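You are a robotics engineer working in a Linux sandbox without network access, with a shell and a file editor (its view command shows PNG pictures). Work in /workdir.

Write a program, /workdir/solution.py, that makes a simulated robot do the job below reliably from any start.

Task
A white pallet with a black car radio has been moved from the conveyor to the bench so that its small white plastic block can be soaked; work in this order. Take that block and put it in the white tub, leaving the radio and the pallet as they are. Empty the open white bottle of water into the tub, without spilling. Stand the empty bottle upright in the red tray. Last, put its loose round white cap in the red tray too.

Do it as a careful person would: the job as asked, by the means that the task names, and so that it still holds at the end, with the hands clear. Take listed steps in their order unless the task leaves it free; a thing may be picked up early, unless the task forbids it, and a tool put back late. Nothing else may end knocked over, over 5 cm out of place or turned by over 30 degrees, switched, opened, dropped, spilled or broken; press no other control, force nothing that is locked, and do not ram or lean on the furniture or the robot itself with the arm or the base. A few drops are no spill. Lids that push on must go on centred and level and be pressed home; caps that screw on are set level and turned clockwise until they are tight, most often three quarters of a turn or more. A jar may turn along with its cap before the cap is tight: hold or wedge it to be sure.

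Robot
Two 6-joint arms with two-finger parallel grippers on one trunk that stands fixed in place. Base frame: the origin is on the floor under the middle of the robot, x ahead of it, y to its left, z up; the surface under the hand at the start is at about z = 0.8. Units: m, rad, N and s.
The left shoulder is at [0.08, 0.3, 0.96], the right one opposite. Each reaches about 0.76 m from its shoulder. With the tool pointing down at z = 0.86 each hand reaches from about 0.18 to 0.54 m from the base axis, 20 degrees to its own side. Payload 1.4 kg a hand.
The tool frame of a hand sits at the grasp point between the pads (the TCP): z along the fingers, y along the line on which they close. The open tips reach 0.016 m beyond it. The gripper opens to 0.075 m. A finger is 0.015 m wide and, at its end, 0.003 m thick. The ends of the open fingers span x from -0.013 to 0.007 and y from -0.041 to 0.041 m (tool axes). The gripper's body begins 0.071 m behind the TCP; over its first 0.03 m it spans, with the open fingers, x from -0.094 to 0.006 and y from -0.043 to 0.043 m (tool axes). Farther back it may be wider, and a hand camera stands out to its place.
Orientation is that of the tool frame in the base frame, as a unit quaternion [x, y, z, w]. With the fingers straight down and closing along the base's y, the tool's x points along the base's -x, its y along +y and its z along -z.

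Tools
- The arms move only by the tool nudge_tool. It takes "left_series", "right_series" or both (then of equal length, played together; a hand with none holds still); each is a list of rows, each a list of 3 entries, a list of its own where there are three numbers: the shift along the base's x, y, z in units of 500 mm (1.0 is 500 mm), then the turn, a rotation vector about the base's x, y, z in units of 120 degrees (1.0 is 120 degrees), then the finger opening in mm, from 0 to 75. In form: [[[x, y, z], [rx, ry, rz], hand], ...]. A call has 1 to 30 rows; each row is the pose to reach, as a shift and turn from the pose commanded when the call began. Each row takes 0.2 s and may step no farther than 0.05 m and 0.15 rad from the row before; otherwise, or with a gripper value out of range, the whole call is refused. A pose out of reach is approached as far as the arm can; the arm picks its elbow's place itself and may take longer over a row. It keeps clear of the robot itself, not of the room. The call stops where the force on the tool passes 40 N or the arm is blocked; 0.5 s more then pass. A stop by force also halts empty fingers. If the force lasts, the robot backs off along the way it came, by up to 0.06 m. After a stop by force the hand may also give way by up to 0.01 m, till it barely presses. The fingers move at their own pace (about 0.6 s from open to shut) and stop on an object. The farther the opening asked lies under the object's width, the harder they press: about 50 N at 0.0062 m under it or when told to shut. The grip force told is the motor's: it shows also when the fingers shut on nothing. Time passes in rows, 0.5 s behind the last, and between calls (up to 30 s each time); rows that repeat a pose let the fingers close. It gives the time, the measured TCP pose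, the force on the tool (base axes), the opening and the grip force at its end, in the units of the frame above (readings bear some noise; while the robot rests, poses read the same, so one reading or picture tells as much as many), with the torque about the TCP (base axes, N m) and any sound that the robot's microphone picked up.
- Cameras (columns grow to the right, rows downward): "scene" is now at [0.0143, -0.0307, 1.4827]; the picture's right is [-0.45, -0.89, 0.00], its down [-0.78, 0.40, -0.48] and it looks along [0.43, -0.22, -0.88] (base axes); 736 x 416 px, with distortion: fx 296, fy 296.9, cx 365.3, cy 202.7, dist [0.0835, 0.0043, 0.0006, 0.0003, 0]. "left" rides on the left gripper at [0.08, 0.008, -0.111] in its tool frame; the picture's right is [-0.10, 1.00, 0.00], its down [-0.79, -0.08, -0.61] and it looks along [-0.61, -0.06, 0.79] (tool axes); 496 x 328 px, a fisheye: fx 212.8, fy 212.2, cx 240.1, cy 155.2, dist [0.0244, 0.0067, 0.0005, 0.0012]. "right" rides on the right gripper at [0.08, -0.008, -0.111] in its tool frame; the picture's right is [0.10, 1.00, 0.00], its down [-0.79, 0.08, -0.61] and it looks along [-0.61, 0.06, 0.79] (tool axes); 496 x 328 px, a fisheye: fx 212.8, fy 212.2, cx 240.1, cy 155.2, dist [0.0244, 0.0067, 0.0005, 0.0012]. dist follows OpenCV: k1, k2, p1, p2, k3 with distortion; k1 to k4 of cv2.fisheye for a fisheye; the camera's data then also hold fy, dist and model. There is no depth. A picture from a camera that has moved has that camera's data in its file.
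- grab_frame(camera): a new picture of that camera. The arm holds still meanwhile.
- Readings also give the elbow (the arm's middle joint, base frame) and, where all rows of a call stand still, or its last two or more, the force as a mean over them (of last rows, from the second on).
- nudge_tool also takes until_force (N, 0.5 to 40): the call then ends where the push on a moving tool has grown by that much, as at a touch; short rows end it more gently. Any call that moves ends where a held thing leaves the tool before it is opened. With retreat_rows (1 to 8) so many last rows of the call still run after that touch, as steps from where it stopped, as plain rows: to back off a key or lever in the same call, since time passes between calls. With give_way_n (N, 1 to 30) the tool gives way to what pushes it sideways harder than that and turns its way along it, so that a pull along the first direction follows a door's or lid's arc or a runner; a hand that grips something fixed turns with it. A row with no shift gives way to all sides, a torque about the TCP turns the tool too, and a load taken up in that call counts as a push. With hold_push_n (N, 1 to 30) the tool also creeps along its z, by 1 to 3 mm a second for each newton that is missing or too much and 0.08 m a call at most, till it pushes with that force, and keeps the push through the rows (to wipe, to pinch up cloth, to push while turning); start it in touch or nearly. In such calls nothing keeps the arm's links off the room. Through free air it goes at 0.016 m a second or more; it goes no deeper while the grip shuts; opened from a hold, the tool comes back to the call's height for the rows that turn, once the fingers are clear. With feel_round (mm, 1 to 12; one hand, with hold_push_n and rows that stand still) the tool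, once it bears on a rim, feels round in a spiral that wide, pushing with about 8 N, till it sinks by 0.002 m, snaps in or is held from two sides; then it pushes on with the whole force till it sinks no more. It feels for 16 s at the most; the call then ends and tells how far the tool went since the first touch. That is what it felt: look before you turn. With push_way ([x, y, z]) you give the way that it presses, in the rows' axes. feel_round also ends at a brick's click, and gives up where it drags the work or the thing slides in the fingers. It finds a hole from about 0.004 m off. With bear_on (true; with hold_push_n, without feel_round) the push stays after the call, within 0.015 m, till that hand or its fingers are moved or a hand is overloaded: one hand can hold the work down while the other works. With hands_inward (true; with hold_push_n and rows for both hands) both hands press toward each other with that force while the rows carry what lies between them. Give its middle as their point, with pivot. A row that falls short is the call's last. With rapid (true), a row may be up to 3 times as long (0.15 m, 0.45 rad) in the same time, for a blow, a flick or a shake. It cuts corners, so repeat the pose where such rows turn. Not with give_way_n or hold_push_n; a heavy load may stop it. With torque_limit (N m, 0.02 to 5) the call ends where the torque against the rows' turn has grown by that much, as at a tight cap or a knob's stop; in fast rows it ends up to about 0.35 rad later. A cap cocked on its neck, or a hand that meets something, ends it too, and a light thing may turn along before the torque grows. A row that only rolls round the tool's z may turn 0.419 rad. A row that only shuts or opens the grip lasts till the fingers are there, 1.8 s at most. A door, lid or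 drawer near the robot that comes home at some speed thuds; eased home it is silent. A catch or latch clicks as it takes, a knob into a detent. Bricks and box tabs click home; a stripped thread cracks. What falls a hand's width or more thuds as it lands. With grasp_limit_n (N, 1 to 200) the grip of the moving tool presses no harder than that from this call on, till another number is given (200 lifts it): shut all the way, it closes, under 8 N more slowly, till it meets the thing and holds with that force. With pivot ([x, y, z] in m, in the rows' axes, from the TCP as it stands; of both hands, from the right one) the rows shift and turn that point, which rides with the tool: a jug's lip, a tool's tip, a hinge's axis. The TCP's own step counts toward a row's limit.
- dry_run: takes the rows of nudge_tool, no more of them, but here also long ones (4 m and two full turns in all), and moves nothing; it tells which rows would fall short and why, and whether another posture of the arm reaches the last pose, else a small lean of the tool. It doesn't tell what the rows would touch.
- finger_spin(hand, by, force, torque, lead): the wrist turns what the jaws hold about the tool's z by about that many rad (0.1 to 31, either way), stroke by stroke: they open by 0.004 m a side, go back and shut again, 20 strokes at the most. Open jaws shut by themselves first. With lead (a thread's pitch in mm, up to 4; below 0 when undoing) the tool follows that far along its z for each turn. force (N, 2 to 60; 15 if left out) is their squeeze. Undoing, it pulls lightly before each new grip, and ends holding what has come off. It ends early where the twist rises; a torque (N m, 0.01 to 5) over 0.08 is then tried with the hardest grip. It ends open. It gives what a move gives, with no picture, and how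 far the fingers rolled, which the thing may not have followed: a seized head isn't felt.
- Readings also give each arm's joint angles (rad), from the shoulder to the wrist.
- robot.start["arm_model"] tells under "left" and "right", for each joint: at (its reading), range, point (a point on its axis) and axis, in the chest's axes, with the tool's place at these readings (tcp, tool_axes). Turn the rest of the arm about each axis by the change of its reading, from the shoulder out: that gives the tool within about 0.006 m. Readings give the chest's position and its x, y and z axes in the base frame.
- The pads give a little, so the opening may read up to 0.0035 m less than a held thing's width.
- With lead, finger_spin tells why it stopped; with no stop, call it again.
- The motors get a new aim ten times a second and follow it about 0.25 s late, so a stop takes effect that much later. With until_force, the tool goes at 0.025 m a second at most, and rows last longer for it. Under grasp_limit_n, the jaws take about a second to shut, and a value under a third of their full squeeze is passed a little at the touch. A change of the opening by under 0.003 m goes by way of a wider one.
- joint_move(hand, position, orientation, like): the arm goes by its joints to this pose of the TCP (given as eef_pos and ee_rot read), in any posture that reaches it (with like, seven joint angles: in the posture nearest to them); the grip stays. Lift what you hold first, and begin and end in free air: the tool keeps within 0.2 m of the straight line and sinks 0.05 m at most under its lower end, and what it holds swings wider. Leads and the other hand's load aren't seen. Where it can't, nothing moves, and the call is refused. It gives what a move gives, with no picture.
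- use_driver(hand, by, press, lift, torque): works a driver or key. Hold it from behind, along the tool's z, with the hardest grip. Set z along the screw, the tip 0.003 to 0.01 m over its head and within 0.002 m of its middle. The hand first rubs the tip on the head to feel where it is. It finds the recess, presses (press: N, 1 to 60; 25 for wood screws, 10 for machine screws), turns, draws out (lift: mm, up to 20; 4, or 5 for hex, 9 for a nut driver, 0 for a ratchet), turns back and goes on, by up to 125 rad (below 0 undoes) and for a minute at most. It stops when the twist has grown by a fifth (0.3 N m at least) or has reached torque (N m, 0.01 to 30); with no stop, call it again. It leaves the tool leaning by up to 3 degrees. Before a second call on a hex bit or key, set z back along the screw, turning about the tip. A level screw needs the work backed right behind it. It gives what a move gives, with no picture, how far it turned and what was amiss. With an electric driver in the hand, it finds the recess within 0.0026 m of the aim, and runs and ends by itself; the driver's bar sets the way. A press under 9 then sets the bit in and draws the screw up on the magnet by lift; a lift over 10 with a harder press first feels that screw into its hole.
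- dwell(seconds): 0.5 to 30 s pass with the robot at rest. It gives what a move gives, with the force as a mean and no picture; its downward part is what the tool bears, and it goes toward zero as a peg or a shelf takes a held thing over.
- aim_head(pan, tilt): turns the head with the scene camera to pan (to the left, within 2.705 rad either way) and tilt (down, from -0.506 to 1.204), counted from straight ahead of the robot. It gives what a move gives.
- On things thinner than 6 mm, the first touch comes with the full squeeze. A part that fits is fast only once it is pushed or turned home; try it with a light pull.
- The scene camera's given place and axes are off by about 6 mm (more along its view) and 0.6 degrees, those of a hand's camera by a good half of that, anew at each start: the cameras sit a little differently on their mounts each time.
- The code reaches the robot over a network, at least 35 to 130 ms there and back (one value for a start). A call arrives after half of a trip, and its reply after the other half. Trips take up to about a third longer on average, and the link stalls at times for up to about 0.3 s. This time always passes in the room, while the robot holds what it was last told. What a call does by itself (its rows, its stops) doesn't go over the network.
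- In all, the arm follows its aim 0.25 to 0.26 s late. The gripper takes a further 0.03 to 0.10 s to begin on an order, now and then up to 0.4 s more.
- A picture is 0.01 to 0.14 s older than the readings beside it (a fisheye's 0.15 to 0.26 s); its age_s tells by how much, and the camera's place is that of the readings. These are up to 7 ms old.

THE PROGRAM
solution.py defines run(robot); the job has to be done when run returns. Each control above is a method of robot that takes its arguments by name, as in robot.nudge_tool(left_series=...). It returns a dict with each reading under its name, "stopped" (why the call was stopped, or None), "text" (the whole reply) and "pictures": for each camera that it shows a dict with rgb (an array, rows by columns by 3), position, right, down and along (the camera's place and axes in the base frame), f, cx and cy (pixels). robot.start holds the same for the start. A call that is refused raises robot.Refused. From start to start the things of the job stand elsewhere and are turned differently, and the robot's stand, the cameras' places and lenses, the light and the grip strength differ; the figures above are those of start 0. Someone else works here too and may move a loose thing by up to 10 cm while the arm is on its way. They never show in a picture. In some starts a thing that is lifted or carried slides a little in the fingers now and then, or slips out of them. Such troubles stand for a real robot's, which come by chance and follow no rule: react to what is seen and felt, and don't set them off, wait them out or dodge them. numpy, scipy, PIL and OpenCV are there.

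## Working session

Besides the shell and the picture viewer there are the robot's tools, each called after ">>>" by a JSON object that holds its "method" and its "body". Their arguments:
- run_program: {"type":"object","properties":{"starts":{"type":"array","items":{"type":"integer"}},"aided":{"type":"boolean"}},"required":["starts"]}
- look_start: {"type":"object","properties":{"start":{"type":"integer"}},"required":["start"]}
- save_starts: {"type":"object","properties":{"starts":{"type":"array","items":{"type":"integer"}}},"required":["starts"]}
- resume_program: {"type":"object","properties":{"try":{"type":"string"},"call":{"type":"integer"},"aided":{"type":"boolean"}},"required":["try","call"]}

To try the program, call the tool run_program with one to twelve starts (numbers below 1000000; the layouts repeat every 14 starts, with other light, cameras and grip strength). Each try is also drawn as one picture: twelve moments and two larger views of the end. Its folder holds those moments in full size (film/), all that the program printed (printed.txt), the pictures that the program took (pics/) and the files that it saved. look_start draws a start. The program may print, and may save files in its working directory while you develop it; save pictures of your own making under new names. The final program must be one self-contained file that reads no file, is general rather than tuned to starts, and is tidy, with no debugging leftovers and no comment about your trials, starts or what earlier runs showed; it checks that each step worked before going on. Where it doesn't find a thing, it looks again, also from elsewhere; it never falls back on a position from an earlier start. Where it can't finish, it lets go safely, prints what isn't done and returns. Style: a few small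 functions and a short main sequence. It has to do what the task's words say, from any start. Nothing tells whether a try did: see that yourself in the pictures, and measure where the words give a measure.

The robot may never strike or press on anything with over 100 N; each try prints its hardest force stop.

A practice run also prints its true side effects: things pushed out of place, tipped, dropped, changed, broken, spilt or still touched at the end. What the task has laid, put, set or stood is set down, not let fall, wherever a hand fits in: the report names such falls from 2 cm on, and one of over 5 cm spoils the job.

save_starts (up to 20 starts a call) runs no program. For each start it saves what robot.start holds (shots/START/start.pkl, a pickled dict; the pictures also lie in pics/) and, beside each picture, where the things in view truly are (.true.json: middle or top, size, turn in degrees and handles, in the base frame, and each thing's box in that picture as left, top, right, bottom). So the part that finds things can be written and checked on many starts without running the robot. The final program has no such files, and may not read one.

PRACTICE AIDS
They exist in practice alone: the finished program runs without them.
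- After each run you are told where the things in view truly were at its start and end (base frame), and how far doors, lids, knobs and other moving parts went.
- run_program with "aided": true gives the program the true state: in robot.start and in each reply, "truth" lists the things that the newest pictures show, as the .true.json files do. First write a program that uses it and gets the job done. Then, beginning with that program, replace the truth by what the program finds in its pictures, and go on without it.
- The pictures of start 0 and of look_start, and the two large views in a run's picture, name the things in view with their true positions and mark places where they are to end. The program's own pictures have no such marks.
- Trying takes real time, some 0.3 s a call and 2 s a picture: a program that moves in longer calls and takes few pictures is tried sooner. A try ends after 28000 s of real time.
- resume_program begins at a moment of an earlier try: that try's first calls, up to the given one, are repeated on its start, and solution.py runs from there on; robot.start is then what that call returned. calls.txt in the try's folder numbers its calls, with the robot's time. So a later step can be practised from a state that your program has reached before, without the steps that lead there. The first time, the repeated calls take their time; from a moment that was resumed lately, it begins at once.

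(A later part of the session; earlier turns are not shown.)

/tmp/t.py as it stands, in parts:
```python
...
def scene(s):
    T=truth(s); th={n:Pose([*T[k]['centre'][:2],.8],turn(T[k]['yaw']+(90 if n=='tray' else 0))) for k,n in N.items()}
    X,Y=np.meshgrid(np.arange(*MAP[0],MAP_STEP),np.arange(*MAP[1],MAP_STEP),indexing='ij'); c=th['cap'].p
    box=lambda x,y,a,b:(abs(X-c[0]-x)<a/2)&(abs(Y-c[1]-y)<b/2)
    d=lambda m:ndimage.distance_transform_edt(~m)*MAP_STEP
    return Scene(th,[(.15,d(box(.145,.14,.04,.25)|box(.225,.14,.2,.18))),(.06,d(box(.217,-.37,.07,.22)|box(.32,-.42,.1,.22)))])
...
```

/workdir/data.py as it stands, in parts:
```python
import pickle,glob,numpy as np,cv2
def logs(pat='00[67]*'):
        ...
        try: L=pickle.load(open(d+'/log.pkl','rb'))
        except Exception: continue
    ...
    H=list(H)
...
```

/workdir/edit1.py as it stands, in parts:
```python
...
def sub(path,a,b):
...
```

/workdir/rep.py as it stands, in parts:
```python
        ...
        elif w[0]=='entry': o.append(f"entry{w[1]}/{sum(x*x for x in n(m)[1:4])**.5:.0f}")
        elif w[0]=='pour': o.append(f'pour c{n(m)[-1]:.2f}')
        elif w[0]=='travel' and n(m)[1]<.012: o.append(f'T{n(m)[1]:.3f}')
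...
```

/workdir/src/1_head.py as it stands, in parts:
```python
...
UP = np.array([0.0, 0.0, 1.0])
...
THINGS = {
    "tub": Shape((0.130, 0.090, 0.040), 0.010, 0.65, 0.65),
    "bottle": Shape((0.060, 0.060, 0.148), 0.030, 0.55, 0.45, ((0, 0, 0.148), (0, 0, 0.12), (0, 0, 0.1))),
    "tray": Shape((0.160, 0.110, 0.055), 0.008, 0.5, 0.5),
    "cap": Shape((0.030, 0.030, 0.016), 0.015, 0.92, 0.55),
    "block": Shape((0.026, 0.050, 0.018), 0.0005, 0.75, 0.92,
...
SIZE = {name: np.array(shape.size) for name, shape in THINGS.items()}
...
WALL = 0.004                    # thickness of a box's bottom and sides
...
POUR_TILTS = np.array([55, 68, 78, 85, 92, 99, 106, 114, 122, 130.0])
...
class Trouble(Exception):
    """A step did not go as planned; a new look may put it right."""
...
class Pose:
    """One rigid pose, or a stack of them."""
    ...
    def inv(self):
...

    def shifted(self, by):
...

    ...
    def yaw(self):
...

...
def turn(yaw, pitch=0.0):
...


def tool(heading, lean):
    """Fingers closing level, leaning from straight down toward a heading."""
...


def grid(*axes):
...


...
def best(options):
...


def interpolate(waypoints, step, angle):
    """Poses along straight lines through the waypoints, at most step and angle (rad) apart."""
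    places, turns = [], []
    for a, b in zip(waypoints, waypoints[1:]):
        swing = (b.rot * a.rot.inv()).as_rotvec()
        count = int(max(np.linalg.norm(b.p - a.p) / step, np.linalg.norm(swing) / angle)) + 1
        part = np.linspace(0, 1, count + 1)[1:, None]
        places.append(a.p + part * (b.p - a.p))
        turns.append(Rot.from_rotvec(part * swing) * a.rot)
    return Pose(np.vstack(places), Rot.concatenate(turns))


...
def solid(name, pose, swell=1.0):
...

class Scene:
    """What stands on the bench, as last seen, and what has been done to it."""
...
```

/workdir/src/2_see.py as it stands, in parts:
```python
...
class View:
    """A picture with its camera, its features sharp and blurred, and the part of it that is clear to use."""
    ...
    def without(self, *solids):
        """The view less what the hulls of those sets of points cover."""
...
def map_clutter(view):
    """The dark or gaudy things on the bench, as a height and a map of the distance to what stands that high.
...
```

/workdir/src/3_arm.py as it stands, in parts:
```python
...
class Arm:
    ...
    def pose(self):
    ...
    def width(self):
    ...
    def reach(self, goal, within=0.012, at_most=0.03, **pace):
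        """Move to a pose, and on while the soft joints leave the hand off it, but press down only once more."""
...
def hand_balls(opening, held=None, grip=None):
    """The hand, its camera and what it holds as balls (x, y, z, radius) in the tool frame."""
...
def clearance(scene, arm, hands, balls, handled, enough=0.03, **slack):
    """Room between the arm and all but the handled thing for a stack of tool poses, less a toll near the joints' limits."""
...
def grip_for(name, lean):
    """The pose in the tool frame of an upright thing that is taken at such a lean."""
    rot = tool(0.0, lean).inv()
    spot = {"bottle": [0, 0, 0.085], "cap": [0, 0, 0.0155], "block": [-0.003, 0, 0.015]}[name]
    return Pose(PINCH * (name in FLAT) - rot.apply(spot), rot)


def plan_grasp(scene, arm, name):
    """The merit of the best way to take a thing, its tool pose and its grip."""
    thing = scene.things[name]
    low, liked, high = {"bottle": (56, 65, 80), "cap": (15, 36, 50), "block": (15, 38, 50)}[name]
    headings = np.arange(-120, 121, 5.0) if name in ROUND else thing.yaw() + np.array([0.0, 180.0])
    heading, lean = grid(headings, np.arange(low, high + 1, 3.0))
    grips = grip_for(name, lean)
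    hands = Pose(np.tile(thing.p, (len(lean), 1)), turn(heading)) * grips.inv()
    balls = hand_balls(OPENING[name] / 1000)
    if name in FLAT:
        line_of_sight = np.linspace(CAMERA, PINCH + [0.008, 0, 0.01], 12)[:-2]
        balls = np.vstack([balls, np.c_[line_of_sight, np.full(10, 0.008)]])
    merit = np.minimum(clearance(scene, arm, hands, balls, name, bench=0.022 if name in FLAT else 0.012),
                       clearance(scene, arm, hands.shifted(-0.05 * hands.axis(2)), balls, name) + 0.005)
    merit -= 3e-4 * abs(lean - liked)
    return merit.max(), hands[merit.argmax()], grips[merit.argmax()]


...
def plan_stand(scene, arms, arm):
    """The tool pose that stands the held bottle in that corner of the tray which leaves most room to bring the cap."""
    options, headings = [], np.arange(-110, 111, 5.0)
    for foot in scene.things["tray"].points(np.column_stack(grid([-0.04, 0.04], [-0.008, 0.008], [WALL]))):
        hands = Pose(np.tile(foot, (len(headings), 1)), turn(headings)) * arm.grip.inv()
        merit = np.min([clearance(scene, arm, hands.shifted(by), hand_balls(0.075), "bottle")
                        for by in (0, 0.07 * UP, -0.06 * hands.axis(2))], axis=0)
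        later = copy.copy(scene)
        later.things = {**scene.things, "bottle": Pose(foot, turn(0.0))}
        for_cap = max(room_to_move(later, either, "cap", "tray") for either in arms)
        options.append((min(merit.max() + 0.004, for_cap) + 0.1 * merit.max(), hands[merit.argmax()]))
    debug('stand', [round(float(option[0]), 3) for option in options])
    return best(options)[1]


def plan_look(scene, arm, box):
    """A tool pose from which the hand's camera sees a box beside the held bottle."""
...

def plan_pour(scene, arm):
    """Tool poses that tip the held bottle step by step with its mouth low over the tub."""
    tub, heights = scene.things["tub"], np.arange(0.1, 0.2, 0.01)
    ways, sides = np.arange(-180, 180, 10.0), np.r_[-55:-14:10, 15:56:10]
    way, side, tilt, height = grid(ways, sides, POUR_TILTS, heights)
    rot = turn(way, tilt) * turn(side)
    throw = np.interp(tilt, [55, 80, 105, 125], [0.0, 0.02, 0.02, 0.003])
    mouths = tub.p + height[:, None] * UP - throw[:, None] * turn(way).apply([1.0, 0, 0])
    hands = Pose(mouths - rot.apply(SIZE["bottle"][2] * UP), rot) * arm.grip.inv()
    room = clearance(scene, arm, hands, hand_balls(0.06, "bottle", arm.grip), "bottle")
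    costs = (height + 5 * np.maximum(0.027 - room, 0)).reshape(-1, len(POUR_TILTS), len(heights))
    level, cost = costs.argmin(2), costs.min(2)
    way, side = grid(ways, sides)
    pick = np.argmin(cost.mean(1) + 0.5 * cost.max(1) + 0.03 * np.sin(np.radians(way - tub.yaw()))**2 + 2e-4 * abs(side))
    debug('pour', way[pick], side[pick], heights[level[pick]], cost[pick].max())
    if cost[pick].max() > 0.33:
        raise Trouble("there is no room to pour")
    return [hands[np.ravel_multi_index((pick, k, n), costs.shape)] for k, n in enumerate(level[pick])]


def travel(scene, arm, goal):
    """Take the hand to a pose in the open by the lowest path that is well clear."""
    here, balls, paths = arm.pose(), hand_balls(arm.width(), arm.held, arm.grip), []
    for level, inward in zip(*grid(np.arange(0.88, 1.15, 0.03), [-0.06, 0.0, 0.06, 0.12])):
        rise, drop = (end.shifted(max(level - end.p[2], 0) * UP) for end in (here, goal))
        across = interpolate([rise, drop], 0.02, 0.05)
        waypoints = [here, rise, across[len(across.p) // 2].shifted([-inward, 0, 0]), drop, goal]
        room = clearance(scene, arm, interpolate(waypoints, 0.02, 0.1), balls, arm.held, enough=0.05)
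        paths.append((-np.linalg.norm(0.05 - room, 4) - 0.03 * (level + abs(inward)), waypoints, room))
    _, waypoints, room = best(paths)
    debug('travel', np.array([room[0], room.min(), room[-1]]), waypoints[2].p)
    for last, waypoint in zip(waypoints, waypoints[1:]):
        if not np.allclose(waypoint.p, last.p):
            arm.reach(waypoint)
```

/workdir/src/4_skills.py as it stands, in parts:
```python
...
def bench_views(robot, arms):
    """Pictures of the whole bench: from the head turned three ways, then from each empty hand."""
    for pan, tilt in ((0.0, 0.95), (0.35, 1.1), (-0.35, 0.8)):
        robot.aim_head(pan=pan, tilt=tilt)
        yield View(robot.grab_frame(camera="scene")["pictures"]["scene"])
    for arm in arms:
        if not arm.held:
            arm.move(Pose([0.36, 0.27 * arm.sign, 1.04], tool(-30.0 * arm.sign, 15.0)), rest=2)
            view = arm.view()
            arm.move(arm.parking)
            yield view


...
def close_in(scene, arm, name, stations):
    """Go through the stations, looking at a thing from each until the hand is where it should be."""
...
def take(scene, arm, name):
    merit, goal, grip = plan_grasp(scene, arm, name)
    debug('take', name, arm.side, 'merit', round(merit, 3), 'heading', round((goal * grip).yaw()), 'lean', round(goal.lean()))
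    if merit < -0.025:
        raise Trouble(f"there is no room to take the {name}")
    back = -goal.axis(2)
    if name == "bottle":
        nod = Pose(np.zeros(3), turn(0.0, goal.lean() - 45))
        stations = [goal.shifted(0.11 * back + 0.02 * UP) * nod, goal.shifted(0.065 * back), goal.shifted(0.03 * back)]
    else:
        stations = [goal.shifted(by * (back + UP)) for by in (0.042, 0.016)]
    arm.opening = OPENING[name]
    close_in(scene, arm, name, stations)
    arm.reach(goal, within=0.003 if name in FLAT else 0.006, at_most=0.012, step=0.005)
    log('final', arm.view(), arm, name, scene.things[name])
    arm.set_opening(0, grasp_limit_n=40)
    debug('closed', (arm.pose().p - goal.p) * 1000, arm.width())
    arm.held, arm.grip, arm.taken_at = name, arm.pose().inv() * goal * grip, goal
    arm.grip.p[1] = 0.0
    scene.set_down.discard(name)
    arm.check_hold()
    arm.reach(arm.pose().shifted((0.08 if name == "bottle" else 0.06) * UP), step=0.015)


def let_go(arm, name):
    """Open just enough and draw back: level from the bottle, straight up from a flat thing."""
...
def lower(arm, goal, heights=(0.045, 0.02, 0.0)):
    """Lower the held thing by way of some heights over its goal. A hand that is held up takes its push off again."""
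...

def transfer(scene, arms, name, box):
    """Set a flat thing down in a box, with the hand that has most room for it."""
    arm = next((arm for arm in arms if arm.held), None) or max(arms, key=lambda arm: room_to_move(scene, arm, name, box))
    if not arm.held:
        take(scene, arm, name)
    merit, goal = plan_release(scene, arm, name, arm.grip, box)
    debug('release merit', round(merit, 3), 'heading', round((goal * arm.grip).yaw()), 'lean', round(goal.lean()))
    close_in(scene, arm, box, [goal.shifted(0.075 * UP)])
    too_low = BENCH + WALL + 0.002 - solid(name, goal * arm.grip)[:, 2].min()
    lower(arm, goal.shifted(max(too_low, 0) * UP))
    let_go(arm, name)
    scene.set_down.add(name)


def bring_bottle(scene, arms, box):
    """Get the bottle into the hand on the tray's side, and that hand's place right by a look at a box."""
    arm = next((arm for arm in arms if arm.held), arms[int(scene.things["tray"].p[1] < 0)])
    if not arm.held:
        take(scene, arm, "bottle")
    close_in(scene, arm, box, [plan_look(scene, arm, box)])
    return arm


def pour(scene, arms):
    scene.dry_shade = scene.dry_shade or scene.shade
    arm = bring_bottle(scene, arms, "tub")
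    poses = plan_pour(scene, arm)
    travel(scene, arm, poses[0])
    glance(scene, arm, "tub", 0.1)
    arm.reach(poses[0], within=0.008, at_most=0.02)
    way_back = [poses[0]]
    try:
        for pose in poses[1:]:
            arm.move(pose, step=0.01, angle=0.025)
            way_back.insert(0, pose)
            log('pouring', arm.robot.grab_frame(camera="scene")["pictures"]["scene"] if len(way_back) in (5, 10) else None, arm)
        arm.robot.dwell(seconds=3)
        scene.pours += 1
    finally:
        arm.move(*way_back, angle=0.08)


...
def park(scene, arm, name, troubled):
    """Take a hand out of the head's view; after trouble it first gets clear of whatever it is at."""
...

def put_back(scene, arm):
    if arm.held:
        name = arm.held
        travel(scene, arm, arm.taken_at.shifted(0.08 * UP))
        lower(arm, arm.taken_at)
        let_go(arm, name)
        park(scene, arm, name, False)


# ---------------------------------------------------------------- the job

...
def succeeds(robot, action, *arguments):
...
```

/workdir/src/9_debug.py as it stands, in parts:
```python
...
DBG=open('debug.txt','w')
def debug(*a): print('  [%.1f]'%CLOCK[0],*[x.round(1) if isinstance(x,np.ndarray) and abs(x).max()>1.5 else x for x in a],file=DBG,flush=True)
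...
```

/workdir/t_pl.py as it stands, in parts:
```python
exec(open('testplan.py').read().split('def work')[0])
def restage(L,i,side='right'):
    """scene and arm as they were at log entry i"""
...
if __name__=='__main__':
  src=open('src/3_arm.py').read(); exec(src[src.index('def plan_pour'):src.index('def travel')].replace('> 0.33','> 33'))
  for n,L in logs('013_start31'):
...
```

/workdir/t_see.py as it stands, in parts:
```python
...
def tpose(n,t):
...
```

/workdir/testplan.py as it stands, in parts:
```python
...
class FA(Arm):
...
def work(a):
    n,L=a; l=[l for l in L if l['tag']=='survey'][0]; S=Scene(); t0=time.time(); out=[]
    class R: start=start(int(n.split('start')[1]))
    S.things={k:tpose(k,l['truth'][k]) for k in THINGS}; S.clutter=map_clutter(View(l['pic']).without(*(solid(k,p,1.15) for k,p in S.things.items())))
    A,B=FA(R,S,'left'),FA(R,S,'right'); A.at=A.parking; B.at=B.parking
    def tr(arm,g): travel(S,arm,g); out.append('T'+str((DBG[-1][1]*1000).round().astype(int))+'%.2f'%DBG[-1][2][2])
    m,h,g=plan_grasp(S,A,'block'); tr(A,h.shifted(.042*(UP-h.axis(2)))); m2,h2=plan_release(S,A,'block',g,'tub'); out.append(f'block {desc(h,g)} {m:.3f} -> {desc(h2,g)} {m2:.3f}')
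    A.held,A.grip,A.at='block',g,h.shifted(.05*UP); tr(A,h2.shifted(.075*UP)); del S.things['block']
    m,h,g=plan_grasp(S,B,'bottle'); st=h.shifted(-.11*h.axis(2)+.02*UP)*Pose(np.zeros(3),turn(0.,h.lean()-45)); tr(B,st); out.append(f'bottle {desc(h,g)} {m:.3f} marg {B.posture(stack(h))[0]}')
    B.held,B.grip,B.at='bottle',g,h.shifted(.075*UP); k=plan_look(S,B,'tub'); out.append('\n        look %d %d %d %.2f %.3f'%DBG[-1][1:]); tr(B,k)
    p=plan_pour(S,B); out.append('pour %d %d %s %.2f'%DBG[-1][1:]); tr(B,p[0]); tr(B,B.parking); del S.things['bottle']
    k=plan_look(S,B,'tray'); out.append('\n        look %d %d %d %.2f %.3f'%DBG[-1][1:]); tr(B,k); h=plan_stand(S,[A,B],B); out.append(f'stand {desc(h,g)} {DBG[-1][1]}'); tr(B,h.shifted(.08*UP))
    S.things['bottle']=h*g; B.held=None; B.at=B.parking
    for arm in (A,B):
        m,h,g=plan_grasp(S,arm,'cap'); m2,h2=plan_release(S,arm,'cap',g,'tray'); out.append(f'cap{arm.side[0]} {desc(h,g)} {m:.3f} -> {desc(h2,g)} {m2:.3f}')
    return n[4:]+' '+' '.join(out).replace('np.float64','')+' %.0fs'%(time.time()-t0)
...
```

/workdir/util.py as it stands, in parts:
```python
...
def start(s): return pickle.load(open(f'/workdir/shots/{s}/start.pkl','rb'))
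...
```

```bash
cd /workdir && OMP_NUM_THREADS=1 python3 t_pl2.py; cat t_see.py | head -40; cat util.py
```

```text
lean 48 tilt 85               lean 48 tilt 105              lean 48 tilt 120              lean 48 tilt 130             
-105 3366...............22332 -105 78h.................8777 -105 ......................jj -105 ........................
 -90 1167..............211111  -90 4458................d223  -90 79j....................7  -90 j......................i
 -75 14................211111  -75 2245..................11  -75 .45.....................  -75 .7h.....................
 -60 ..................311111  -60 ..................e1....  -60 ...4....................  -60 ...7....................
 -45 ..................c000..  -45 ...................1c...  -45 ........................  -45 ........................
 -30 ...................101..  -30 ...................31...  -30 ........................  -30 ........................
 -15 ....................01..  -15 ....................2...  -15 ........................  -15 ........................
   0 ........................    0 ........................    0 ........................    0 ........................
  15 ........................   15 ......5.................   15 .......d................   15 ........................
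  30 ......gg................   30 .......5................   30 .......4................   30 ........................
  45 .....666b...............   45 .......54...............   45 ........4...............   45 ........................
  60 ....766651..............   60 ......654b..............   60 ........................   60 ........................
  75 ..76666651..............   75 ..6666554...............   75 556.....................   75 h55.....................
  90 .566666652..............   90 756666555...............   90 .66655..................   90 .j877...................
 105 8777666663..............  105 .7766666h...............  105 ..i8888.................  105 ....jj..................
lean 56 tilt 85               lean 56 tilt 105              lean 56 tilt 120              lean 56 tilt 130             
-105 446...............843333 -105 89..................8877 -105 .....................jjj -105 ........................
 -90 226...............111111  -90 445.................2223  -90 79....................66  -90 i......................8
 -75 15...............4111111  -75 224................11111  -75 .45.....................  -75 .59.....................
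 -60 .................c100011  -60 ..................001...  -60 ........................  -60 ........................
 -45 ..................1000..  -45 ..................301...  -45 ........................  -45 ........................
 -30 ..................b001..  -30 ...................10...  -30 ...................2....  -30 ........................
 -15 ...................b01..  -15 ....................1...  -15 ....................2...  -15 ........................
   0 ........................    0 ........................    0 ........................    0 ........................
  15 ........................   15 ......f.................   15 ........................   15 .......c................
  30 ......gga...............   30 ......55d...............   30 .......3................   30 ........................
  45 .....7665a..............   45 ......654b..............   45 ........3...............   45 ........................
  60 ....766651b.............   60 ......6541..............   60 ........................   60 ........................
  75 ...76666511.............   75 ....665541..............   75 .5......................   75 .5......................
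  90 .666666651..............   90 .666665543..............   90 .76665..................   90 .i866...................
 105 .777666663..............  105 .86776665...............  105 ..i9878.................  105 ...ji9..................
import sys,time; sys.path.insert(0,'/workdir')
from data import *
DBG=[]
def debug(*a): DBG.append(a)
def log(*a,**k): pass
exec(open('src/1_head.py').read()); exec(open('src/2_see.py').read())
np.set_printoptions(precision=2,suppress=True,linewidth=200)
P=lambda a:Pose(a[0],Rot.from_quat(a[1]))
def tpose(n,t):
    z=t['centre'][2]-(.007 if t['tilt']>30 else SIZE[n][2]/2)
    return Pose([*t['centre'][:2],z],turn(t['yaw']+(90 if n in('tray','block') else 0)))
def stack(p): return Pose(p.p[None],Rot.concatenate([p.rot]))
def draw(view,items,k=3):
    im=cv2.resize(view.camera['rgb'][:,:,::-1],None,fx=k,fy=k,interpolation=cv2.INTER_CUBIC)
    for n,p,c in items:
        for q in contour(view,n,stack(p))[1]: cv2.circle(im,np.int32(((np.array([q.real,q.imag])+.5)*k-.5)*16),14,c,-1,cv2.LINE_AA,4)
    return im
import pickle,json,cv2,numpy as np
def start(s): return pickle.load(open(f'/workdir/shots/{s}/start.pkl','rb'))
def truth(s):
    seen={}
    for c in ['scene','left','right']:
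        for t in json.load(open(f'/workdir/shots/{s}/pics/000_{c}.true.json'))['things']:
            if 'centre' in t: seen.setdefault(t['name'],t)
    return seen
def loadpic(path):
    c=json.load(open(path.replace('.png','.json')))
    c={k:(np.array(v) if isinstance(v,list) else v) for k,v in c.items()}
    c['rgb']=cv2.imread(path)[:,:,::-1].copy()
    return c
def project(cam,P):
    P=np.asarray(P,float); d=P-cam['position']
    x,y,z=d@cam['right'],d@cam['down'],d@cam['along']
    k=cam['dist']
    if cam['model']=='fisheye':
        r=np.hypot(x,y)+1e-12; t=np.arctan2(r,z)
        td=t*(1+k[0]*t**2+k[1]*t**4+k[2]*t**6+k[3]*t**8)
        u,v=x/r*td,y/r*td
    else:
        a,b=x/z,y/z; r2=a*a+b*b; g=1+k[0]*r2+k[1]*r2**2+k[4]*r2**3
        u=a*g+2*k[2]*a*b+k[3]*(r2+2*a*a); v=b*g+k[2]*(r2+2*b*b)+2*k[3]*a*b
    return np.stack([cam['f']*u+cam['cx'],cam['fy']*v+cam['cy']],-1)
def ortho(cam,z=0.8,x=(0.25,0.85),y=(-0.5,0.45),res=0.001):
    X,Y=np.meshgrid(np.arange(x[1],x[0],-res),np.arange(y[1],y[0],-res),indexing='ij')
    uv=project(cam,np.stack([X,Y,np.full_like(X,z)],-1)).astype(np.float32)
    return cv2.remap(cam['rgb'],uv[...,0],uv[...,1],cv2.INTER_CUBIC)
def wire(t):
    c=np.array(t['centre']); s=np.array(t['size']); a=np.radians(t['yaw'])
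    R=np.array([[np.cos(a),-np.sin(a),0],[np.sin(a),np.cos(a),0],[0,0,1]])
    if t['name'] in('lid','rinse water bottle'):
        u=np.linspace(0,2*np.pi,40)
        ring=lambda r,z:np.c_[r*np.cos(u),r*np.sin(u),0*u+z]+c
        if t['name']=='lid': return [ring(s[0]/2,-s[2]/2),ring(s[0]/2,s[2]/2)]
        return [ring(s[0]/2,-s[2]/2),ring(s[0]/2,-s[2]/2+.11),ring(.013,s[2]/2)]
    q=np.array([[1,1],[1,-1],[-1,-1],[-1,1],[1,1]])*s[:2]/2
    q=np.vstack([np.linspace(q[i],q[i+1],8) for i in range(4)])
    return [np.c_[q,np.full(len(q),z)]@R.T+c for z in(-s[2]/2,s[2]/2)]
def overlay(cam,things,k=2):
    im=cv2.resize(cam['rgb'][:,:,::-1],None,fx=k,fy=k,interpolation=cv2.INTER_CUBIC)
    for t in things:
        if 'size' not in t or 'centre' not in t: continue
        for w in wire(t):
            cv2.polylines(im,[np.int32(((project(cam,w)+.5)*k-.5)*16)],False,(0,255,255),1,cv2.LINE_AA,4)
    return im
def sheet(run,idx=None,cols=3,k=1.0,out='v/a.png'):
    L=pickle.load(open(f'/workdir/runs/{run}/log.pkl','rb'))
    if idx is None:
        print([(i,l['tag'],l['name'],round(l['clock'])) for i,l in enumerate(L)]); return L
    H=[]
    for i in idx:
        l=L[i]; im=l['pic']['rgb'][:,:,::-1]
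        if im.shape[1]>500: im=cv2.resize(im[110:274,244:492],(496,328),interpolation=cv2.INTER_CUBIC)
        im=cv2.resize(im,None,fx=k,fy=k,interpolation=cv2.INTER_CUBIC).copy()
        cv2.putText(im,f"{i} {l['tag']} {l['name']} {l['clock']:.0f}",(5,im.shape[0]-8),0,.55,(0,255,255),2); H.append(im)
    while len(H)%cols: H.append(H[0]*0)
    cv2.imwrite(out,np.vstack([np.hstack(H[i:i+cols]) for i in range(0,len(H),cols)]))
```

```bash
cd /workdir && cat t_gl.py; cat data.py; sed -n 22,36p runs/013_start28/debug.txt | cut -c1-260; cat runs/013_start28/printed.txt | tail -5
```

```text
exec(open('t_see.py').read())
np.set_printoptions(precision=0,suppress=True)
def mk(l):
    v=View(l['pic']); v.clear=np.float32(l['clear']); return v
def work(a):
    n,L=a; out=[]; H=[]
    for i,l in enumerate(L):
        if l['held']=='bottle' and l['name']=='tray' and L[i+1]['tag']=='released' and l['tag']=='sight':
            v=mk(l); hand,grip,tray=P(l['hand']),P(l['grip']),P(l['expected'])
            tt=tpose('tray',l['truth']['tray']); rel=np.array(l['truth']['bottle']['centre'])-tt.p
            err=lambda seen:((tray*seen.inv()*hand*grip).points([[0,0,.074]])[0]-tray.p-rel)*1000
            seen=P(l['seen'])
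            o=f"{n} belief err {err(tray)} fit {l['score']:.2f} err {err(seen)} rot {(tray.inv()*seen).rot.as_rotvec(degrees=True)}"
            for sh,tu in (([.02,.02,.01],[1.5,1.5,3]),([.012,.012,.008],[1,1,2])):
                sc,s2=refine(v,'tray',tray,sh,tu); o+=f' | {sc:.2f} {err(s2)}'
            out.append(o)
            im=draw(v,[('tray',tray,(0,0,255)),('tray',seen,(0,255,0)),('bottle',hand*grip,(255,255,0))],1); im[v.clear==0]=im[v.clear==0]*.7
            H.append(label(im[:230],n[4:]))
    return '\n'.join(out),H
if __name__=='__main__':
    from multiprocessing import Pool
    A=[]
    for r,H in Pool(2).map(work,list(logs(sys.argv[1]))): print(r); A+=H[:2]
    tile(A,3)
import pickle,glob,numpy as np,cv2
def logs(pat='00[67]*'):
    for d in sorted(glob.glob('/workdir/runs/'+pat),key=lambda d:(d.split('/')[-1][:3],int(d.split('start')[-1].split('_')[0]))):
        try: L=pickle.load(open(d+'/log.pkl','rb'))
        except Exception: continue
        yield d.split('/')[-1],L
def tile(H,cols,out='v/a.png'):
    H=list(H)
    while len(H)%cols: H.append(H[0]*0)
    cv2.imwrite(out,np.vstack([np.hstack(H[i:i+cols]) for i in range(0,len(H),cols)]))
def label(im,t):
    im=np.ascontiguousarray(im); cv2.putText(im,t,(4,im.shape[0]-6),0,.5,(0,0,0),3); cv2.putText(im,t,(4,im.shape[0]-6),0,.5,(0,255,255),1); return im
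  [42.9] sight tub 1.08 change [-2.4 -0.7 -1. ] offset [-2.8 10.2 -1.4] twist [-1.6  0.2  5.8]
  [47.0] stage [-0.2 -1.1  2.7]
  [48.5] stage [ 1.6 -1.2 -0.1]
  [49.8] stage [0.432 0.357 0.006]
  [49.8] foot [ 0.584 -0.072  0.815] [0.432 0.357 0.006]
  [53.3] reach [ -0.6   1.4 -15.7]
  [54.5] travel [-0.002 -0.019  0.05 ] [0.43  0.262 1.012]
  [55.6] nudge_tool ['left hand out of reach, approached as far as the arm can: row 2 (row 2: the arm is stretched; short by 0.018 m and 0.0 rad)']
  [61.5] STATE 33
  [62.6] search tub 1.05 [  0.6  -0.1 179.3]
  [62.6] search bottle 0.82 [ 0.6 -0.2 -8.8]
  [62.6] search tray 1.34 [  0.4  -0.2 148.4]
  [62.6] search cap 1.23 [ 0.4  0.  16.4]
  [62.6] search block 1.03 [  0.6  -0.1 306.2]
  [62.6] survey {'tub': (array([ 0.582, -0.065]), 179), 'bottle': (array([ 0.565, -0.169]), -9), 'tray': (array([ 0.406, -0.216]), 148), 'cap': (array([0.402, 0.017]), 16), 'block': (array([ 0.591, -0.069]), -54)} shade -0.017638111
Done.
```

```bash
cd /workdir && OMP_NUM_THREADS=1 python3 t_gl.py '013*'
```

```text
013_start28 belief err [-9. -9.  5.] fit 1.14 err [-6. -1.  2.] rot [1. 1. 2.] | 1.08 [-7. -1.  2.] | 1.03 [-8. -1.  2.]
013_start29 belief err [-8. -4. 10.] fit 1.11 err [-1. -2.  0.] rot [-2.  1. -1.] | 1.05 [-0. -2.  0.] | 0.94 [ 0. -2.  0.]

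013_start38 belief err [ 1. -6. -0.] fit 0.99 err [  3. -23.   1.] rot [1. 0. 1.] | 0.96 [  3. -22.   1.] | 0.86 [-2. -4. -2.]
013_start44 belief err [-16.   7.  12.] fit 0.80 err [-7. -2. -0.] rot [ 1. -2. -1.] | 0.69 [-8. -3.  0.] | 0.53 [-15.  10.   7.]
013_start48 belief err [-0. -4.  4.] fit 1.06 err [ 2. -8.  1.] rot [-1.  2.  2.] | 1.00 [ 5. -8.  2.] | 0.99 [ 6. -8.  3.]
```

```bash
cd /workdir && cp -r src src_013 && cat > e.py <<'EOF'
from edit1 import sub
import re
p='src/3_arm.py'; s=open(p).read()
a=s.index('def plan_pour'); 
s=s[:a]+'''def plan_pour(scene, arm):
    """Tool poses that tip the held bottle step by step with its mouth low over the tub, or None if there is no room.
    From step to step the way that it points, and its roll about its own axis, may change a little."""
    tub, heights = scene.things["tub"], np.r_[0.1:0.175:0.01, 0.19:0.26:0.03]
    ways, rolls = np.arange(-180, 180, 10.0), np.r_[-85:-14:10, 15:86:10]
    tilt, way, roll, height = grid(POUR_TILTS, ways, rolls, heights)
    rot = turn(way, tilt) * turn(roll)
    throw = np.interp(tilt, [55, 80, 105, 125], [0.0, 0.02, 0.02, 0.003])
    mouths = tub.p + height[:, None] * UP - throw[:, None] * turn(way).apply([1.0, 0, 0])
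    hands = Pose(mouths - rot.apply(SIZE["bottle"][2] * UP), rot) * arm.grip.inv()
    room = clearance(scene, arm, hands, hand_balls(0.06, "bottle", arm.grip), "bottle")
    lack, flow = np.maximum(0.027 - room, 0), np.interp(tilt, [70, 85, 106, 122], [0.3, 1.5, 1.5, 0.4])
    costs = flow * (height + 0.03 * np.sin(np.radians(way - tub.yaw()))**2) + 3 * lack + 200 * lack**2 + 2e-4 * abs(roll)
    costs = costs.reshape(len(POUR_TILTS), -1, len(heights))
    way, roll = grid(ways, rolls)
    change = np.maximum(abs((way - way[:, None] + 180) % 360 - 180), abs(roll - roll[:, None]))
    path = cheapest_path(costs.min(2), 4e-4 * change**2)
    picks = [np.ravel_multi_index((k, n, costs[k, n].argmin()), costs.shape) for k, n in enumerate(path)]
    debug('pour', way[path], roll[path], height[picks], room[picks] * 1000, room[picks].min())
    return [hands[pick] for pick in picks] if room[picks].min() > 0 else None


def travel(scene, arm, goal):
    """Take the hand to a pose in the open by the lowest path that is well clear."""
    here, balls, paths = arm.pose(), hand_balls(arm.width(), arm.held, arm.grip), []
    for level, farthest, inward in zip(*grid(np.arange(0.88, 1.15, 0.03), [0.42, 0.52, 1], [-0.06, 0.0, 0.06, 0.12])):
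        rise, drop = (end.shifted([min(farthest - end.p[0], 0), 0, max(level - end.p[2], 0)]) for end in (here, goal))
        across = interpolate([rise, drop], 0.02, 0.05)
        waypoints = [here, rise, across[len(across.p) // 2].shifted([-inward, 0, 0]), drop, goal]
        room = clearance(scene, arm, interpolate(waypoints, 0.02, 0.1), balls, arm.held, enough=0.05)
        paths.append((-np.linalg.norm(0.05 - room, 4) - 0.03 * (level + abs(inward) - 0.1 * farthest), waypoints, room))
    _, waypoints, room = best(paths)
    debug('travel', np.array([room[0], room.min(), room[-1]]), waypoints[2].p)
    for last, waypoint in zip(waypoints, waypoints[1:]):
        if not np.allclose(waypoint.p, last.p):
            arm.reach(waypoint)
'''
open(p,'w').write(s)
sub('src/1_head.py','''def interpolate(waypoints''','''def cheapest_path(costs, tolls):
    """One column for each row of costs; tolls[i, j] is the price of going on from column i to column j."""
    ahead = [costs[-1]]
    for row in costs[-2::-1]:
        ahead.insert(0, row + (tolls + ahead[0]).min(1))
    path = [ahead[0].argmin()]
    for row in ahead[1:]:
        path.append((tolls[path[-1]] + row).argmin())
    return path


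def interpolate(waypoints''')
EOF
python3 e.py
cat > t_pl3.py <<'EOF'
exec(open('t_pl.py').read().split('if __name__')[0])
def g_for(lean,h):
    rot=tool(0.,lean).inv(); return Pose(-rot.apply([0,0,h]),rot)
def work(a):
    n,L=a; l=[l for l in L if l['tag']=='survey'][0]; S=Scene(); out=[n]
    class R: start=start(int(n.split('start')[1]))
    S.things={k:tpose(k,l['truth'][k]) for k in THINGS}; S.clutter=map_clutter(View(l['pic']).without(*(solid(k,p,1.15) for k,p in S.things.items())))
    B=FA(R,S,'right'); B.at=B.parking; del S.things['block'], S.things['bottle']; B.held='bottle'
    for lean,h in ((65,.085),(62,.074),(48,.09)):
        B.grip=g_for(lean,h); t=time.time(); plan_pour(S,B); d=DBG[-1]
        out.append(f'   {lean} {h} way {d[1][[0,3,6,9]]} roll {d[2][[0,3,6,9]]} h {(d[3]*100).round().astype(int)} room {d[5]*1000:.0f} {time.time()-t:.1f}s')
    return '\n'.join(out)
if __name__=='__main__':
    from multiprocessing import Pool
    for r in Pool(2).map(work,list(logs('00[67]*'))): print(r)
    for n,L in logs('013_start31'):
        S,B=restage(L,21); plan_pour(S,B); print(DBG[-1])
EOF
OMP_NUM_THREADS=1 python3 t_pl3.py
```

```text
006_start0
   65 0.085 way [110. 110. 110. 110.] roll [-35 -35 -35 -35] h [15 12 11 10 10 10 10 11 16 19] room 23 0.9s
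   62 0.074 way [110. 110. 110. 110.] roll [-25 -25 -25 -25] h [15 12 11 10 10 10 10 12 14 16] room 23 0.7s
   48 0.09 way [ 170.  170.  170. -180.] roll [-75 -75 -75 -85] h [16 13 12 12 12 12 13 17 22 25] room 19 0.7s
006_start1
   65 0.085 way [-40. -40. -40. -40.] roll [35 35 35 35] h [16 13 11 10 10 10 10 11 12 12] room 21 0.9s
   62 0.074 way [-40. -40. -40. -40.] roll [35 35 35 35] h [16 13 11 10 10 10 10 11 11 11] room 18 0.8s
   48 0.09 way [130. 130. 130. 120.] roll [-25 -25 -25 -25] h [17 14 13 11 11 11 12 14 19 19] room 10 0.7s
006_start2
   65 0.085 way [140. 140. 140. 140.] roll [-15 -15 -15 -15] h [16 13 11 10 10 10 10 10 10 11] room 24 1.0s
   62 0.074 way [-40. -40. -40. -40.] roll [25 25 25 25] h [16 13 11 10 10 10 10 10 11 11] room 27 0.8s
   48 0.09 way [130. 130. 130. 130.] roll [-15 -15 -15 -15] h [15 12 11 10 10 11 11 12 12 13] room 10 0.8s
007_start3
   65 0.085 way [120. 120. 120. 110.] roll [-35 -35 -35 -35] h [15 12 11 10 10 10 10 11 11 11] room 21 0.7s
   62 0.074 way [130. 130. 120. 120.] roll [-35 -35 -25 -15] h [16 13 11 10 10 10 10 10 11 14] room 23 0.7s
   48 0.09 way [-180. -180. -180. -180.] roll [-85 -85 -85 -85] h [16 13 13 12 12 13 15 17 22 25] room 19 0.7s
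007_start4
   65 0.085 way [-70. -70. -70. -70.] roll [15 15 15 15] h [17 13 11 10 10 10 10 10 10 10] room 24 1.2s
   62 0.074 way [-70. -70. -70. -70.] roll [15 15 15 15] h [17 13 11 10 10 10 10 10 10 10] room 24 0.8s
   48 0.09 way [-70. -70. -70. -70.] roll [15 15 15 15] h [16 13 11 10 11 11 12 12 13 13] room 10 0.8s
007_start5
   65 0.085 way [130. 130. 130. 130.] roll [-15 -15 -15 -15] h [15 12 11 10 10 10 10 10 10 11] room 26 0.9s
   62 0.074 way [-50. -50. -50. -50.] roll [25 25 25 25] h [15 13 11 10 10 10 10 10 10 11] room 27 0.8s
   48 0.09 way [-70. -70. -70. -70.] roll [15 15 15 15] h [16 13 10 10 10 10 11 11 12 13] room 11 0.7s
007_start6
   65 0.085 way [140. 140. 140. 140.] roll [-15 -15 -15 -15] h [17 13 11 10 10 10 10 10 10 11] room 23 1.0s
   62 0.074 way [-40. -40. -40. -40.] roll [25 25 25 25] h [16 13 11 10 10 10 10 10 11 11] room 25 0.8s
   48 0.09 way [130. 130. 130. 130.] roll [-15 -15 -15 -15] h [17 13 11 10 10 11 12 12 13 13] room 10 0.7s
007_start7
   65 0.085 way [-50. -50. -50. -50.] roll [25 25 25 25] h [16 13 11 10 10 10 10 10 11 11] room 25 0.9s
   62 0.074 way [-50. -50. -50. -50.] roll [25 25 25 25] h [16 13 11 10 10 10 10 10 10 11] room 24 0.8s
   48 0.09 way [130. 130. 130. 120.] roll [-15 -15 -15 -15] h [17 17 11 10 10 11 12 12 22 22] room 10 0.7s
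007_start8
   65 0.085 way [-50. -50. -50. -50.] roll [35 35 35 35] h [16 13 12 11 10 10 11 11 11 12] room 25 0.7s
   62 0.074 way [-50. -50. -50. -50.] roll [35 35 35 35] h [16 13 12 10 10 10 10 11 11 11] room 23 0.7s
   48 0.09 way [-180. -180. -180. -180.] roll [-85 -85 -85 -85] h [16 13 13 12 12 12 12 13 16 19] room 16 0.7s
007_start9
   65 0.085 way [-80. -80. -80. -80.] roll [15 15 15 15] h [17 13 11 10 10 10 10 10 10 10] room 23 0.8s
   62 0.074 way [-80. -80. -80. -80.] roll [15 15 15 15] h [17 13 11 10 10 10 10 10 10 10] room 23 0.8s
   48 0.09 way [-70. -70. -70. -70.] roll [15 15 15 15] h [17 13 11 10 10 11 11 12 13 13] room 10 0.7s
007_start10
   65 0.085 way [-20. -20. -20. -30.] roll [25 25 25 35] h [17 13 11 10 10 10 10 11 12 12] room 24 0.8s
   62 0.074 way [140. 140. 140. 140.] roll [-15 -15 -15 -15] h [16 13 11 10 10 10 10 10 10 10] room 22 0.8s
   48 0.09 way [140. 140. 140. 140.] roll [-15 -15 -15 -15] h [16 13 11 10 10 11 11 12 12 13] room 10 0.9s
007_start11
   65 0.085 way [110. 110. 110. 110.] roll [-35 -35 -35 -35] h [15 12 11 10 10 10 10 10 17 19] room 24 0.7s
   62 0.074 way [110. 110. 110. 110.] roll [-35 -35 -35 -35] h [15 12 11 10 10 10 10 11 12 17] room 25 0.7s
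   48 0.09 way [-180. -180. -180. -180.] roll [-85 -85 -85 -85] h [16 13 13 12 12 12 14 16 22 25] room 20 0.8s
007_start12
   65 0.085 way [130. 130. 130. 130.] roll [-15 -15 -15 -15] h [17 13 11 10 10 10 10 10 10 10] room 25 0.8s
   62 0.074 way [130. 130. 130. 130.] roll [-15 -15 -15 -15] h [17 13 11 10 10 10 10 10 10 10] room 25 0.7s
   48 0.09 way [130. 130. 130. 120.] roll [-15 -15 -15 -25] h [17 13 11 10 10 11 11 11 12 13] room 5 0.7s
('pour', array([-170., -170., -170., -170., -170., -170., -170., -170., -170., -170.]), array([-75, -75, -75, -75, -75, -75, -75, -75, -75, -75]), array([0.16, 0.14, 0.12, 0.12, 0.12, 0.13, 0.15, 0.17, 0.19, 0.25]), array([27.751, 27.666, 26.758, 27.542, 27.246, 26.098, 24.95 , 23.637, 22.354, 21.171]), np.float64(0.02117078796748332))
```

```bash
cd /workdir && cat > e.py <<'EOF'
from edit1 import sub
A,K='src/3_arm.py','src/4_skills.py'
sub(A,'"bottle": [0, 0, 0.085]','"bottle": [0, 0, 0.074]')
sub(A,'"bottle": (56, 65, 80)','"bottle": (56, 62, 80)')
sub(A,'if room[picks].min() > 0 else None','if room[picks].min() > 0.004 else None')
sub(A,'grid([-0.04, 0.04], [-0.008, 0.008], [WALL])','grid([-0.038, 0.038], [-0.008, 0.008], [WALL])')
sub(K,'arm.pose().inv() * goal * grip, goal\n','arm.pose().inv() * goal * grip, goal * grip\n')
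sub(K,'''def put_back(scene, arm):
    if arm.held:
        name = arm.held
        travel(scene, arm, arm.taken_at.shifted(0.08 * UP))
        lower(arm, arm.taken_at)
        let_go(arm, name)
        park(scene, arm, name, False)


''','')
sub(K,'''def transfer(scene''','''def put_back(scene, arm):
    name, goal = arm.held, arm.taken_at * arm.grip.inv()
    travel(scene, arm, goal.shifted(0.08 * UP))
    lower(arm, goal)
    let_go(arm, name)
    travel(scene, arm, arm.parking)


def transfer(scene''')
sub(K,'''    close_in(scene, arm, box, [plan_look(scene, arm, box)])
    return arm
''','''    close_in(scene, arm, box, [plan_look(scene, arm, box)])
    if arm.grip.inv().p[2] > 0.088 or arm.grip.inv().lean() < 45:
        put_back(scene, arm)
        raise Trouble("the bottle has slid in the fingers and must be taken anew")
    return arm
''')
sub(K,'''    poses = plan_pour(scene, arm)
''','''    poses = plan_pour(scene, arm)
    if not poses:
        put_back(scene, arm)
        raise Trouble("there is no room to pour with this grip")
''')
sub(K,'''    for arm in arms:
        succeeds(robot, put_back, scene, arm)
''','''    for arm in arms:
        if arm.held:
            succeeds(robot, put_back, scene, arm)
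''')
sub('testplan.py',"out.append('pour %d %d %s %.2f'%DBG[-1][1:])","out.append('pour %d %d %.3f'%(DBG[-1][1][4],DBG[-1][2][4],DBG[-1][5]))")
sub('testplan.py',"tr(A,h2.shifted(.075*UP)); del","tr(A,h2.shifted(.075*UP)); A.held=None; A.at=h2.shifted(.065*UP); tr(A,A.parking); del")
sub('rep.py',"o.append(f'pour c{n(m)[-1]:.2f}')","o.append(f'pour {n(m)[4]:.0f},{n(m)[14]:.0f} r{n(m)[-1]:.3f}')")
EOF
python3 e.py; OMP_NUM_THREADS=1 python3 testplan.py
```

```text
start0 T[50 49 50]0.97 block h0 l45 0.008 -> h-48 l50 0.006 T[30 12 12]1.00 T[18 18 50]1.04 T[50 50 50]0.99 bottle h-30 l62 0.029 marg [0.636] 
        look 60 35 -1 0.26 0.031 T[49 49 50]0.97 pour 110 -25 0.023 T[50 25 25]0.97 T[39 39 50]1.03 
        look 0 25 1 0.26 0.030 T[50 50 50]0.98 stand h80 l62 [0.014, 0.014, 0.01, 0.009] T[50 29 29]1.00 capl h-100 l36 0.028 -> h-38 l45 0.009 capr h-20 l36 0.028 -> h-38 l45 0.009 6s
start1 T[50 49 49]0.97 block h0 l45 0.010 -> h35 l37 0.009 T[21 21 33]0.90 T[33 33 50]1.01 T[50 49 49]1.00 bottle h-35 l59 0.027 marg [0.561] 
        look 80 35 -1 0.26 0.032 T[46 46 50]1.00 pour 120 -25 0.024 T[50 32 32]0.97 T[44 44 50]1.01 
        look 10 25 1 0.26 0.030 T[50 50 50]0.98 stand h30 l59 [0.008, 0.011, 0.012, 0.011] T[50 30 30]1.00 capl h-100 l36 0.028 -> h-11 l46 0.007 capr h-15 l36 0.028 -> h-9 l45 0.007 6s
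start2 T[50 42 42]0.97 block h0 l45 0.000 -> h-71 l26 0.023 T[27 27 49]0.94 T[49 49 50]0.98 T[50 49 49]1.00 bottle h60 l59 0.028 marg [0.652] 
        look 50 30 1 0.34 0.028 T[49 48 48]1.00 pour 130 -15 0.027 T[48 29 29]0.97 T[36 36 50]1.01 
        look 0 30 1 0.30 0.028 T[50 50 50]1.00 stand h30 l59 [0.012, 0.012, 0.012, 0.013] T[50 31 31]1.00 capl h-90 l36 0.028 -> h-91 l44 0.008 capr h-15 l48 0.011 -> h-8 l33 0.004 6s
start3 T[50 49 50]0.96 block h3 l45 0.016 -> h-58 l47 0.011 T[40 18 18]0.90 T[26 26 50]1.03 T[50 50 50]1.00 bottle h45 l59 0.017 marg [0.815] 
        look 80 35 -1 0.26 0.030 T[39 39 50]1.00 pour 130 -35 0.022 T[50 32 32]0.97 T[42 42 50]1.06 
        look -40 25 1 0.26 0.030 T[50 50 50]0.98 stand h-35 l59 [0.009, 0.013, 0.01, 0.013] T[50 32 32]1.00 capl h-90 l36 0.028 -> h-50 l54 -0.016 capr h-20 l36 0.028 -> h82 l45 0.008 6s
start4 T[50 49 50]0.97 block h0 l45 0.008 -> h-6 l33 0.021 T[33 33 45]0.91 T[47 47 50]0.98 T[50 48 48]1.00 bottle h65 l56 0.023 marg [0.429] 
        look 40 25 -1 0.26 0.028 T[48 48 50]0.97 pour -70 15 0.023 T[50 33 33]0.94 T[48 48 50]1.03 
        look 10 35 1 0.26 0.030 T[50 50 50]0.98 stand h-20 l56 [0.013, 0.013, 0.009, 0.009] T[50 32 32]1.00 capl h-85 l36 0.028 -> h-76 l49 -0.002 capr h-30 l36 0.027 -> h13 l45 0.008 6s
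start5 T[50 50 50]0.96 block h0 l45 0.019 -> h-72 l35 0.021 T[43 43 48]0.94 T[48 48 50]0.98 T[50 49 49]1.00 bottle h-25 l56 0.024 marg [0.716] 
        look -10 30 1 0.26 0.030 T[49 49 50]0.97 pour -60 15 0.023 T[50 28 28]0.97 T[46 46 50]1.03 
        look -40 25 1 0.26 0.031 T[50 49 50]1.00 stand h-15 l56 [0.014, 0.015, 0.01, 0.009] T[50 32 32]1.00 capl h-100 l36 0.028 -> h-49 l56 -0.017 capr h-45 l36 0.025 -> h-48 l45 0.010 6s
start6 T[50 49 49]0.97 block h0 l45 0.012 -> h-98 l28 0.022 T[36 31 31]0.91 T[45 45 50]0.98 T[50 48 48]1.00 bottle h55 l62 0.028 marg [0.229] 
        look 30 35 -1 0.26 0.028 T[33 33 50]1.00 pour -40 25 0.025 T[50 26 26]0.94 T[39 39 50]1.01 
        look 30 35 1 0.26 0.028 T[50 50 50]0.98 stand h65 l62 [0.008, 0.009, 0.009, 0.009] T[50 31 31]1.00 capl h-90 l36 0.028 -> h-65 l42 0.004 capr h65 l24 0.007 -> h27 l45 0.008 6s
start7 T[50 49 50]0.97 block h0 l45 0.008 -> h-70 l37 0.017 T[33 23 23]0.91 T[34 34 50]1.04 T[50 50 50]0.99 bottle h-15 l62 0.030 marg [0.898] 
        look -10 25 1 0.26 0.034 T[50 49 50]0.97 pour -50 25 0.024 T[50 27 27]0.92 T[37 37 50]1.00 
        look -30 25 1 0.26 0.032 T[50 50 50]0.98 stand h60 l62 [0.009, 0.01, 0.015, 0.015] T[50 30 30]1.00 capl h-90 l36 0.028 -> h-60 l56 -0.017 capr h-20 l36 0.028 -> h-60 l45 0.010 6s
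start8 T[50 50 50]0.96 block h0 l45 0.015 -> h-70 l37 0.016 T[39 21 21]0.90 T[34 34 50]0.98 T[50 50 50]0.99 bottle h-5 l62 0.024 marg [0.937] 
        look -30 35 1 0.26 0.031 T[49 48 49]0.97 pour -50 35 0.023 T[49 24 24]0.92 T[42 42 50]1.04 
        look 10 30 1 0.26 0.028 T[50 50 50]0.98 stand h-20 l62 [0.015, 0.014, 0.008, 0.008] T[50 32 32]1.00 capl h-90 l36 0.028 -> h-73 l52 -0.002 capr h45 l36 0.028 -> h21 l45 0.009 6s
start9 T[50 50 50]0.96 block h0 l45 0.012 -> h-25 l44 0.017 T[37 37 44]0.90 T[46 46 50]0.98 T[50 43 43]0.99 bottle h45 l65 0.027 marg [0.211] 
        look 30 27 -1 0.26 0.028 T[48 48 50]1.00 pour -80 15 0.023 T[50 32 32]0.94 T[42 42 50]1.03 
        look -10 32 1 0.26 0.031 T[50 49 49]0.98 stand h-70 l65 [0.015, 0.015, 0.009, 0.01] T[50 30 30]1.00 capl h-100 l36 0.028 -> h-64 l56 -0.021 capr h-20 l36 0.028 -> h57 l45 0.009 6s
start10 T[50 49 49]0.97 block h0 l45 0.016 -> h-84 l29 0.023 T[40 40 50]0.91 T[50 50 50]0.98 T[50 48 48]0.99 bottle h40 l65 0.012 marg [0.239] 
        look -10 32 1 0.26 0.027 T[42 42 50]1.03 pour -20 25 0.024 T[50 33 33]0.97 T[48 48 50]1.03 
        look 10 32 1 0.26 0.028 T[50 50 50]0.98 stand h50 l65 [0.007, 0.009, 0.004, 0.006] T[50 32 32]1.00 capl h-85 l36 0.028 -> h-82 l39 0.003 capr h0 l36 0.002 -> h10 l45 0.008 6s
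start11 T[50 41 41]0.97 block h0 l48 -0.006 -> h-62 l39 0.013 T[20 19 19]0.90 T[26 26 50]1.03 T[50 48 48]0.99 bottle h45 l62 0.026 marg [0.238] 
        look 60 30 -1 0.26 0.029 T[46 46 50]1.03 pour 110 -35 0.025 T[50 31 31]0.97 T[42 42 50]1.01 
        look -20 30 1 0.26 0.030 T[50 50 50]0.98 stand h50 l62 [0.013, 0.011, 0.011, 0.009] T[50 31 31]1.00 capl h-85 l36 0.028 -> h-66 l54 -0.000 capr h5 l36 0.028 -> h-66 l47 0.007 6s
start12 T[50 47 47]0.97 block h0 l45 0.004 -> h-77 l35 0.019 T[29 25 25]0.91 T[43 43 50]0.98 T[50 48 48]1.00 bottle h45 l56 0.024 marg [0.232] 
        look 50 30 -1 0.26 0.027 T[47 47 50]0.97 pour 130 -15 0.019 T[50 33 33]0.97 T[42 42 50]1.00 
        look 0 30 1 0.30 0.030 T[50 50 50]1.00 stand h-50 l56 [0.01, 0.009, 0.015, 0.014] T[50 31 31]1.00 capl h-90 l36 0.028 -> h-27 l56 -0.007 capr h-10 l36 0.028 -> h72 l45 0.009 6s
[0.202] [0.736]
```

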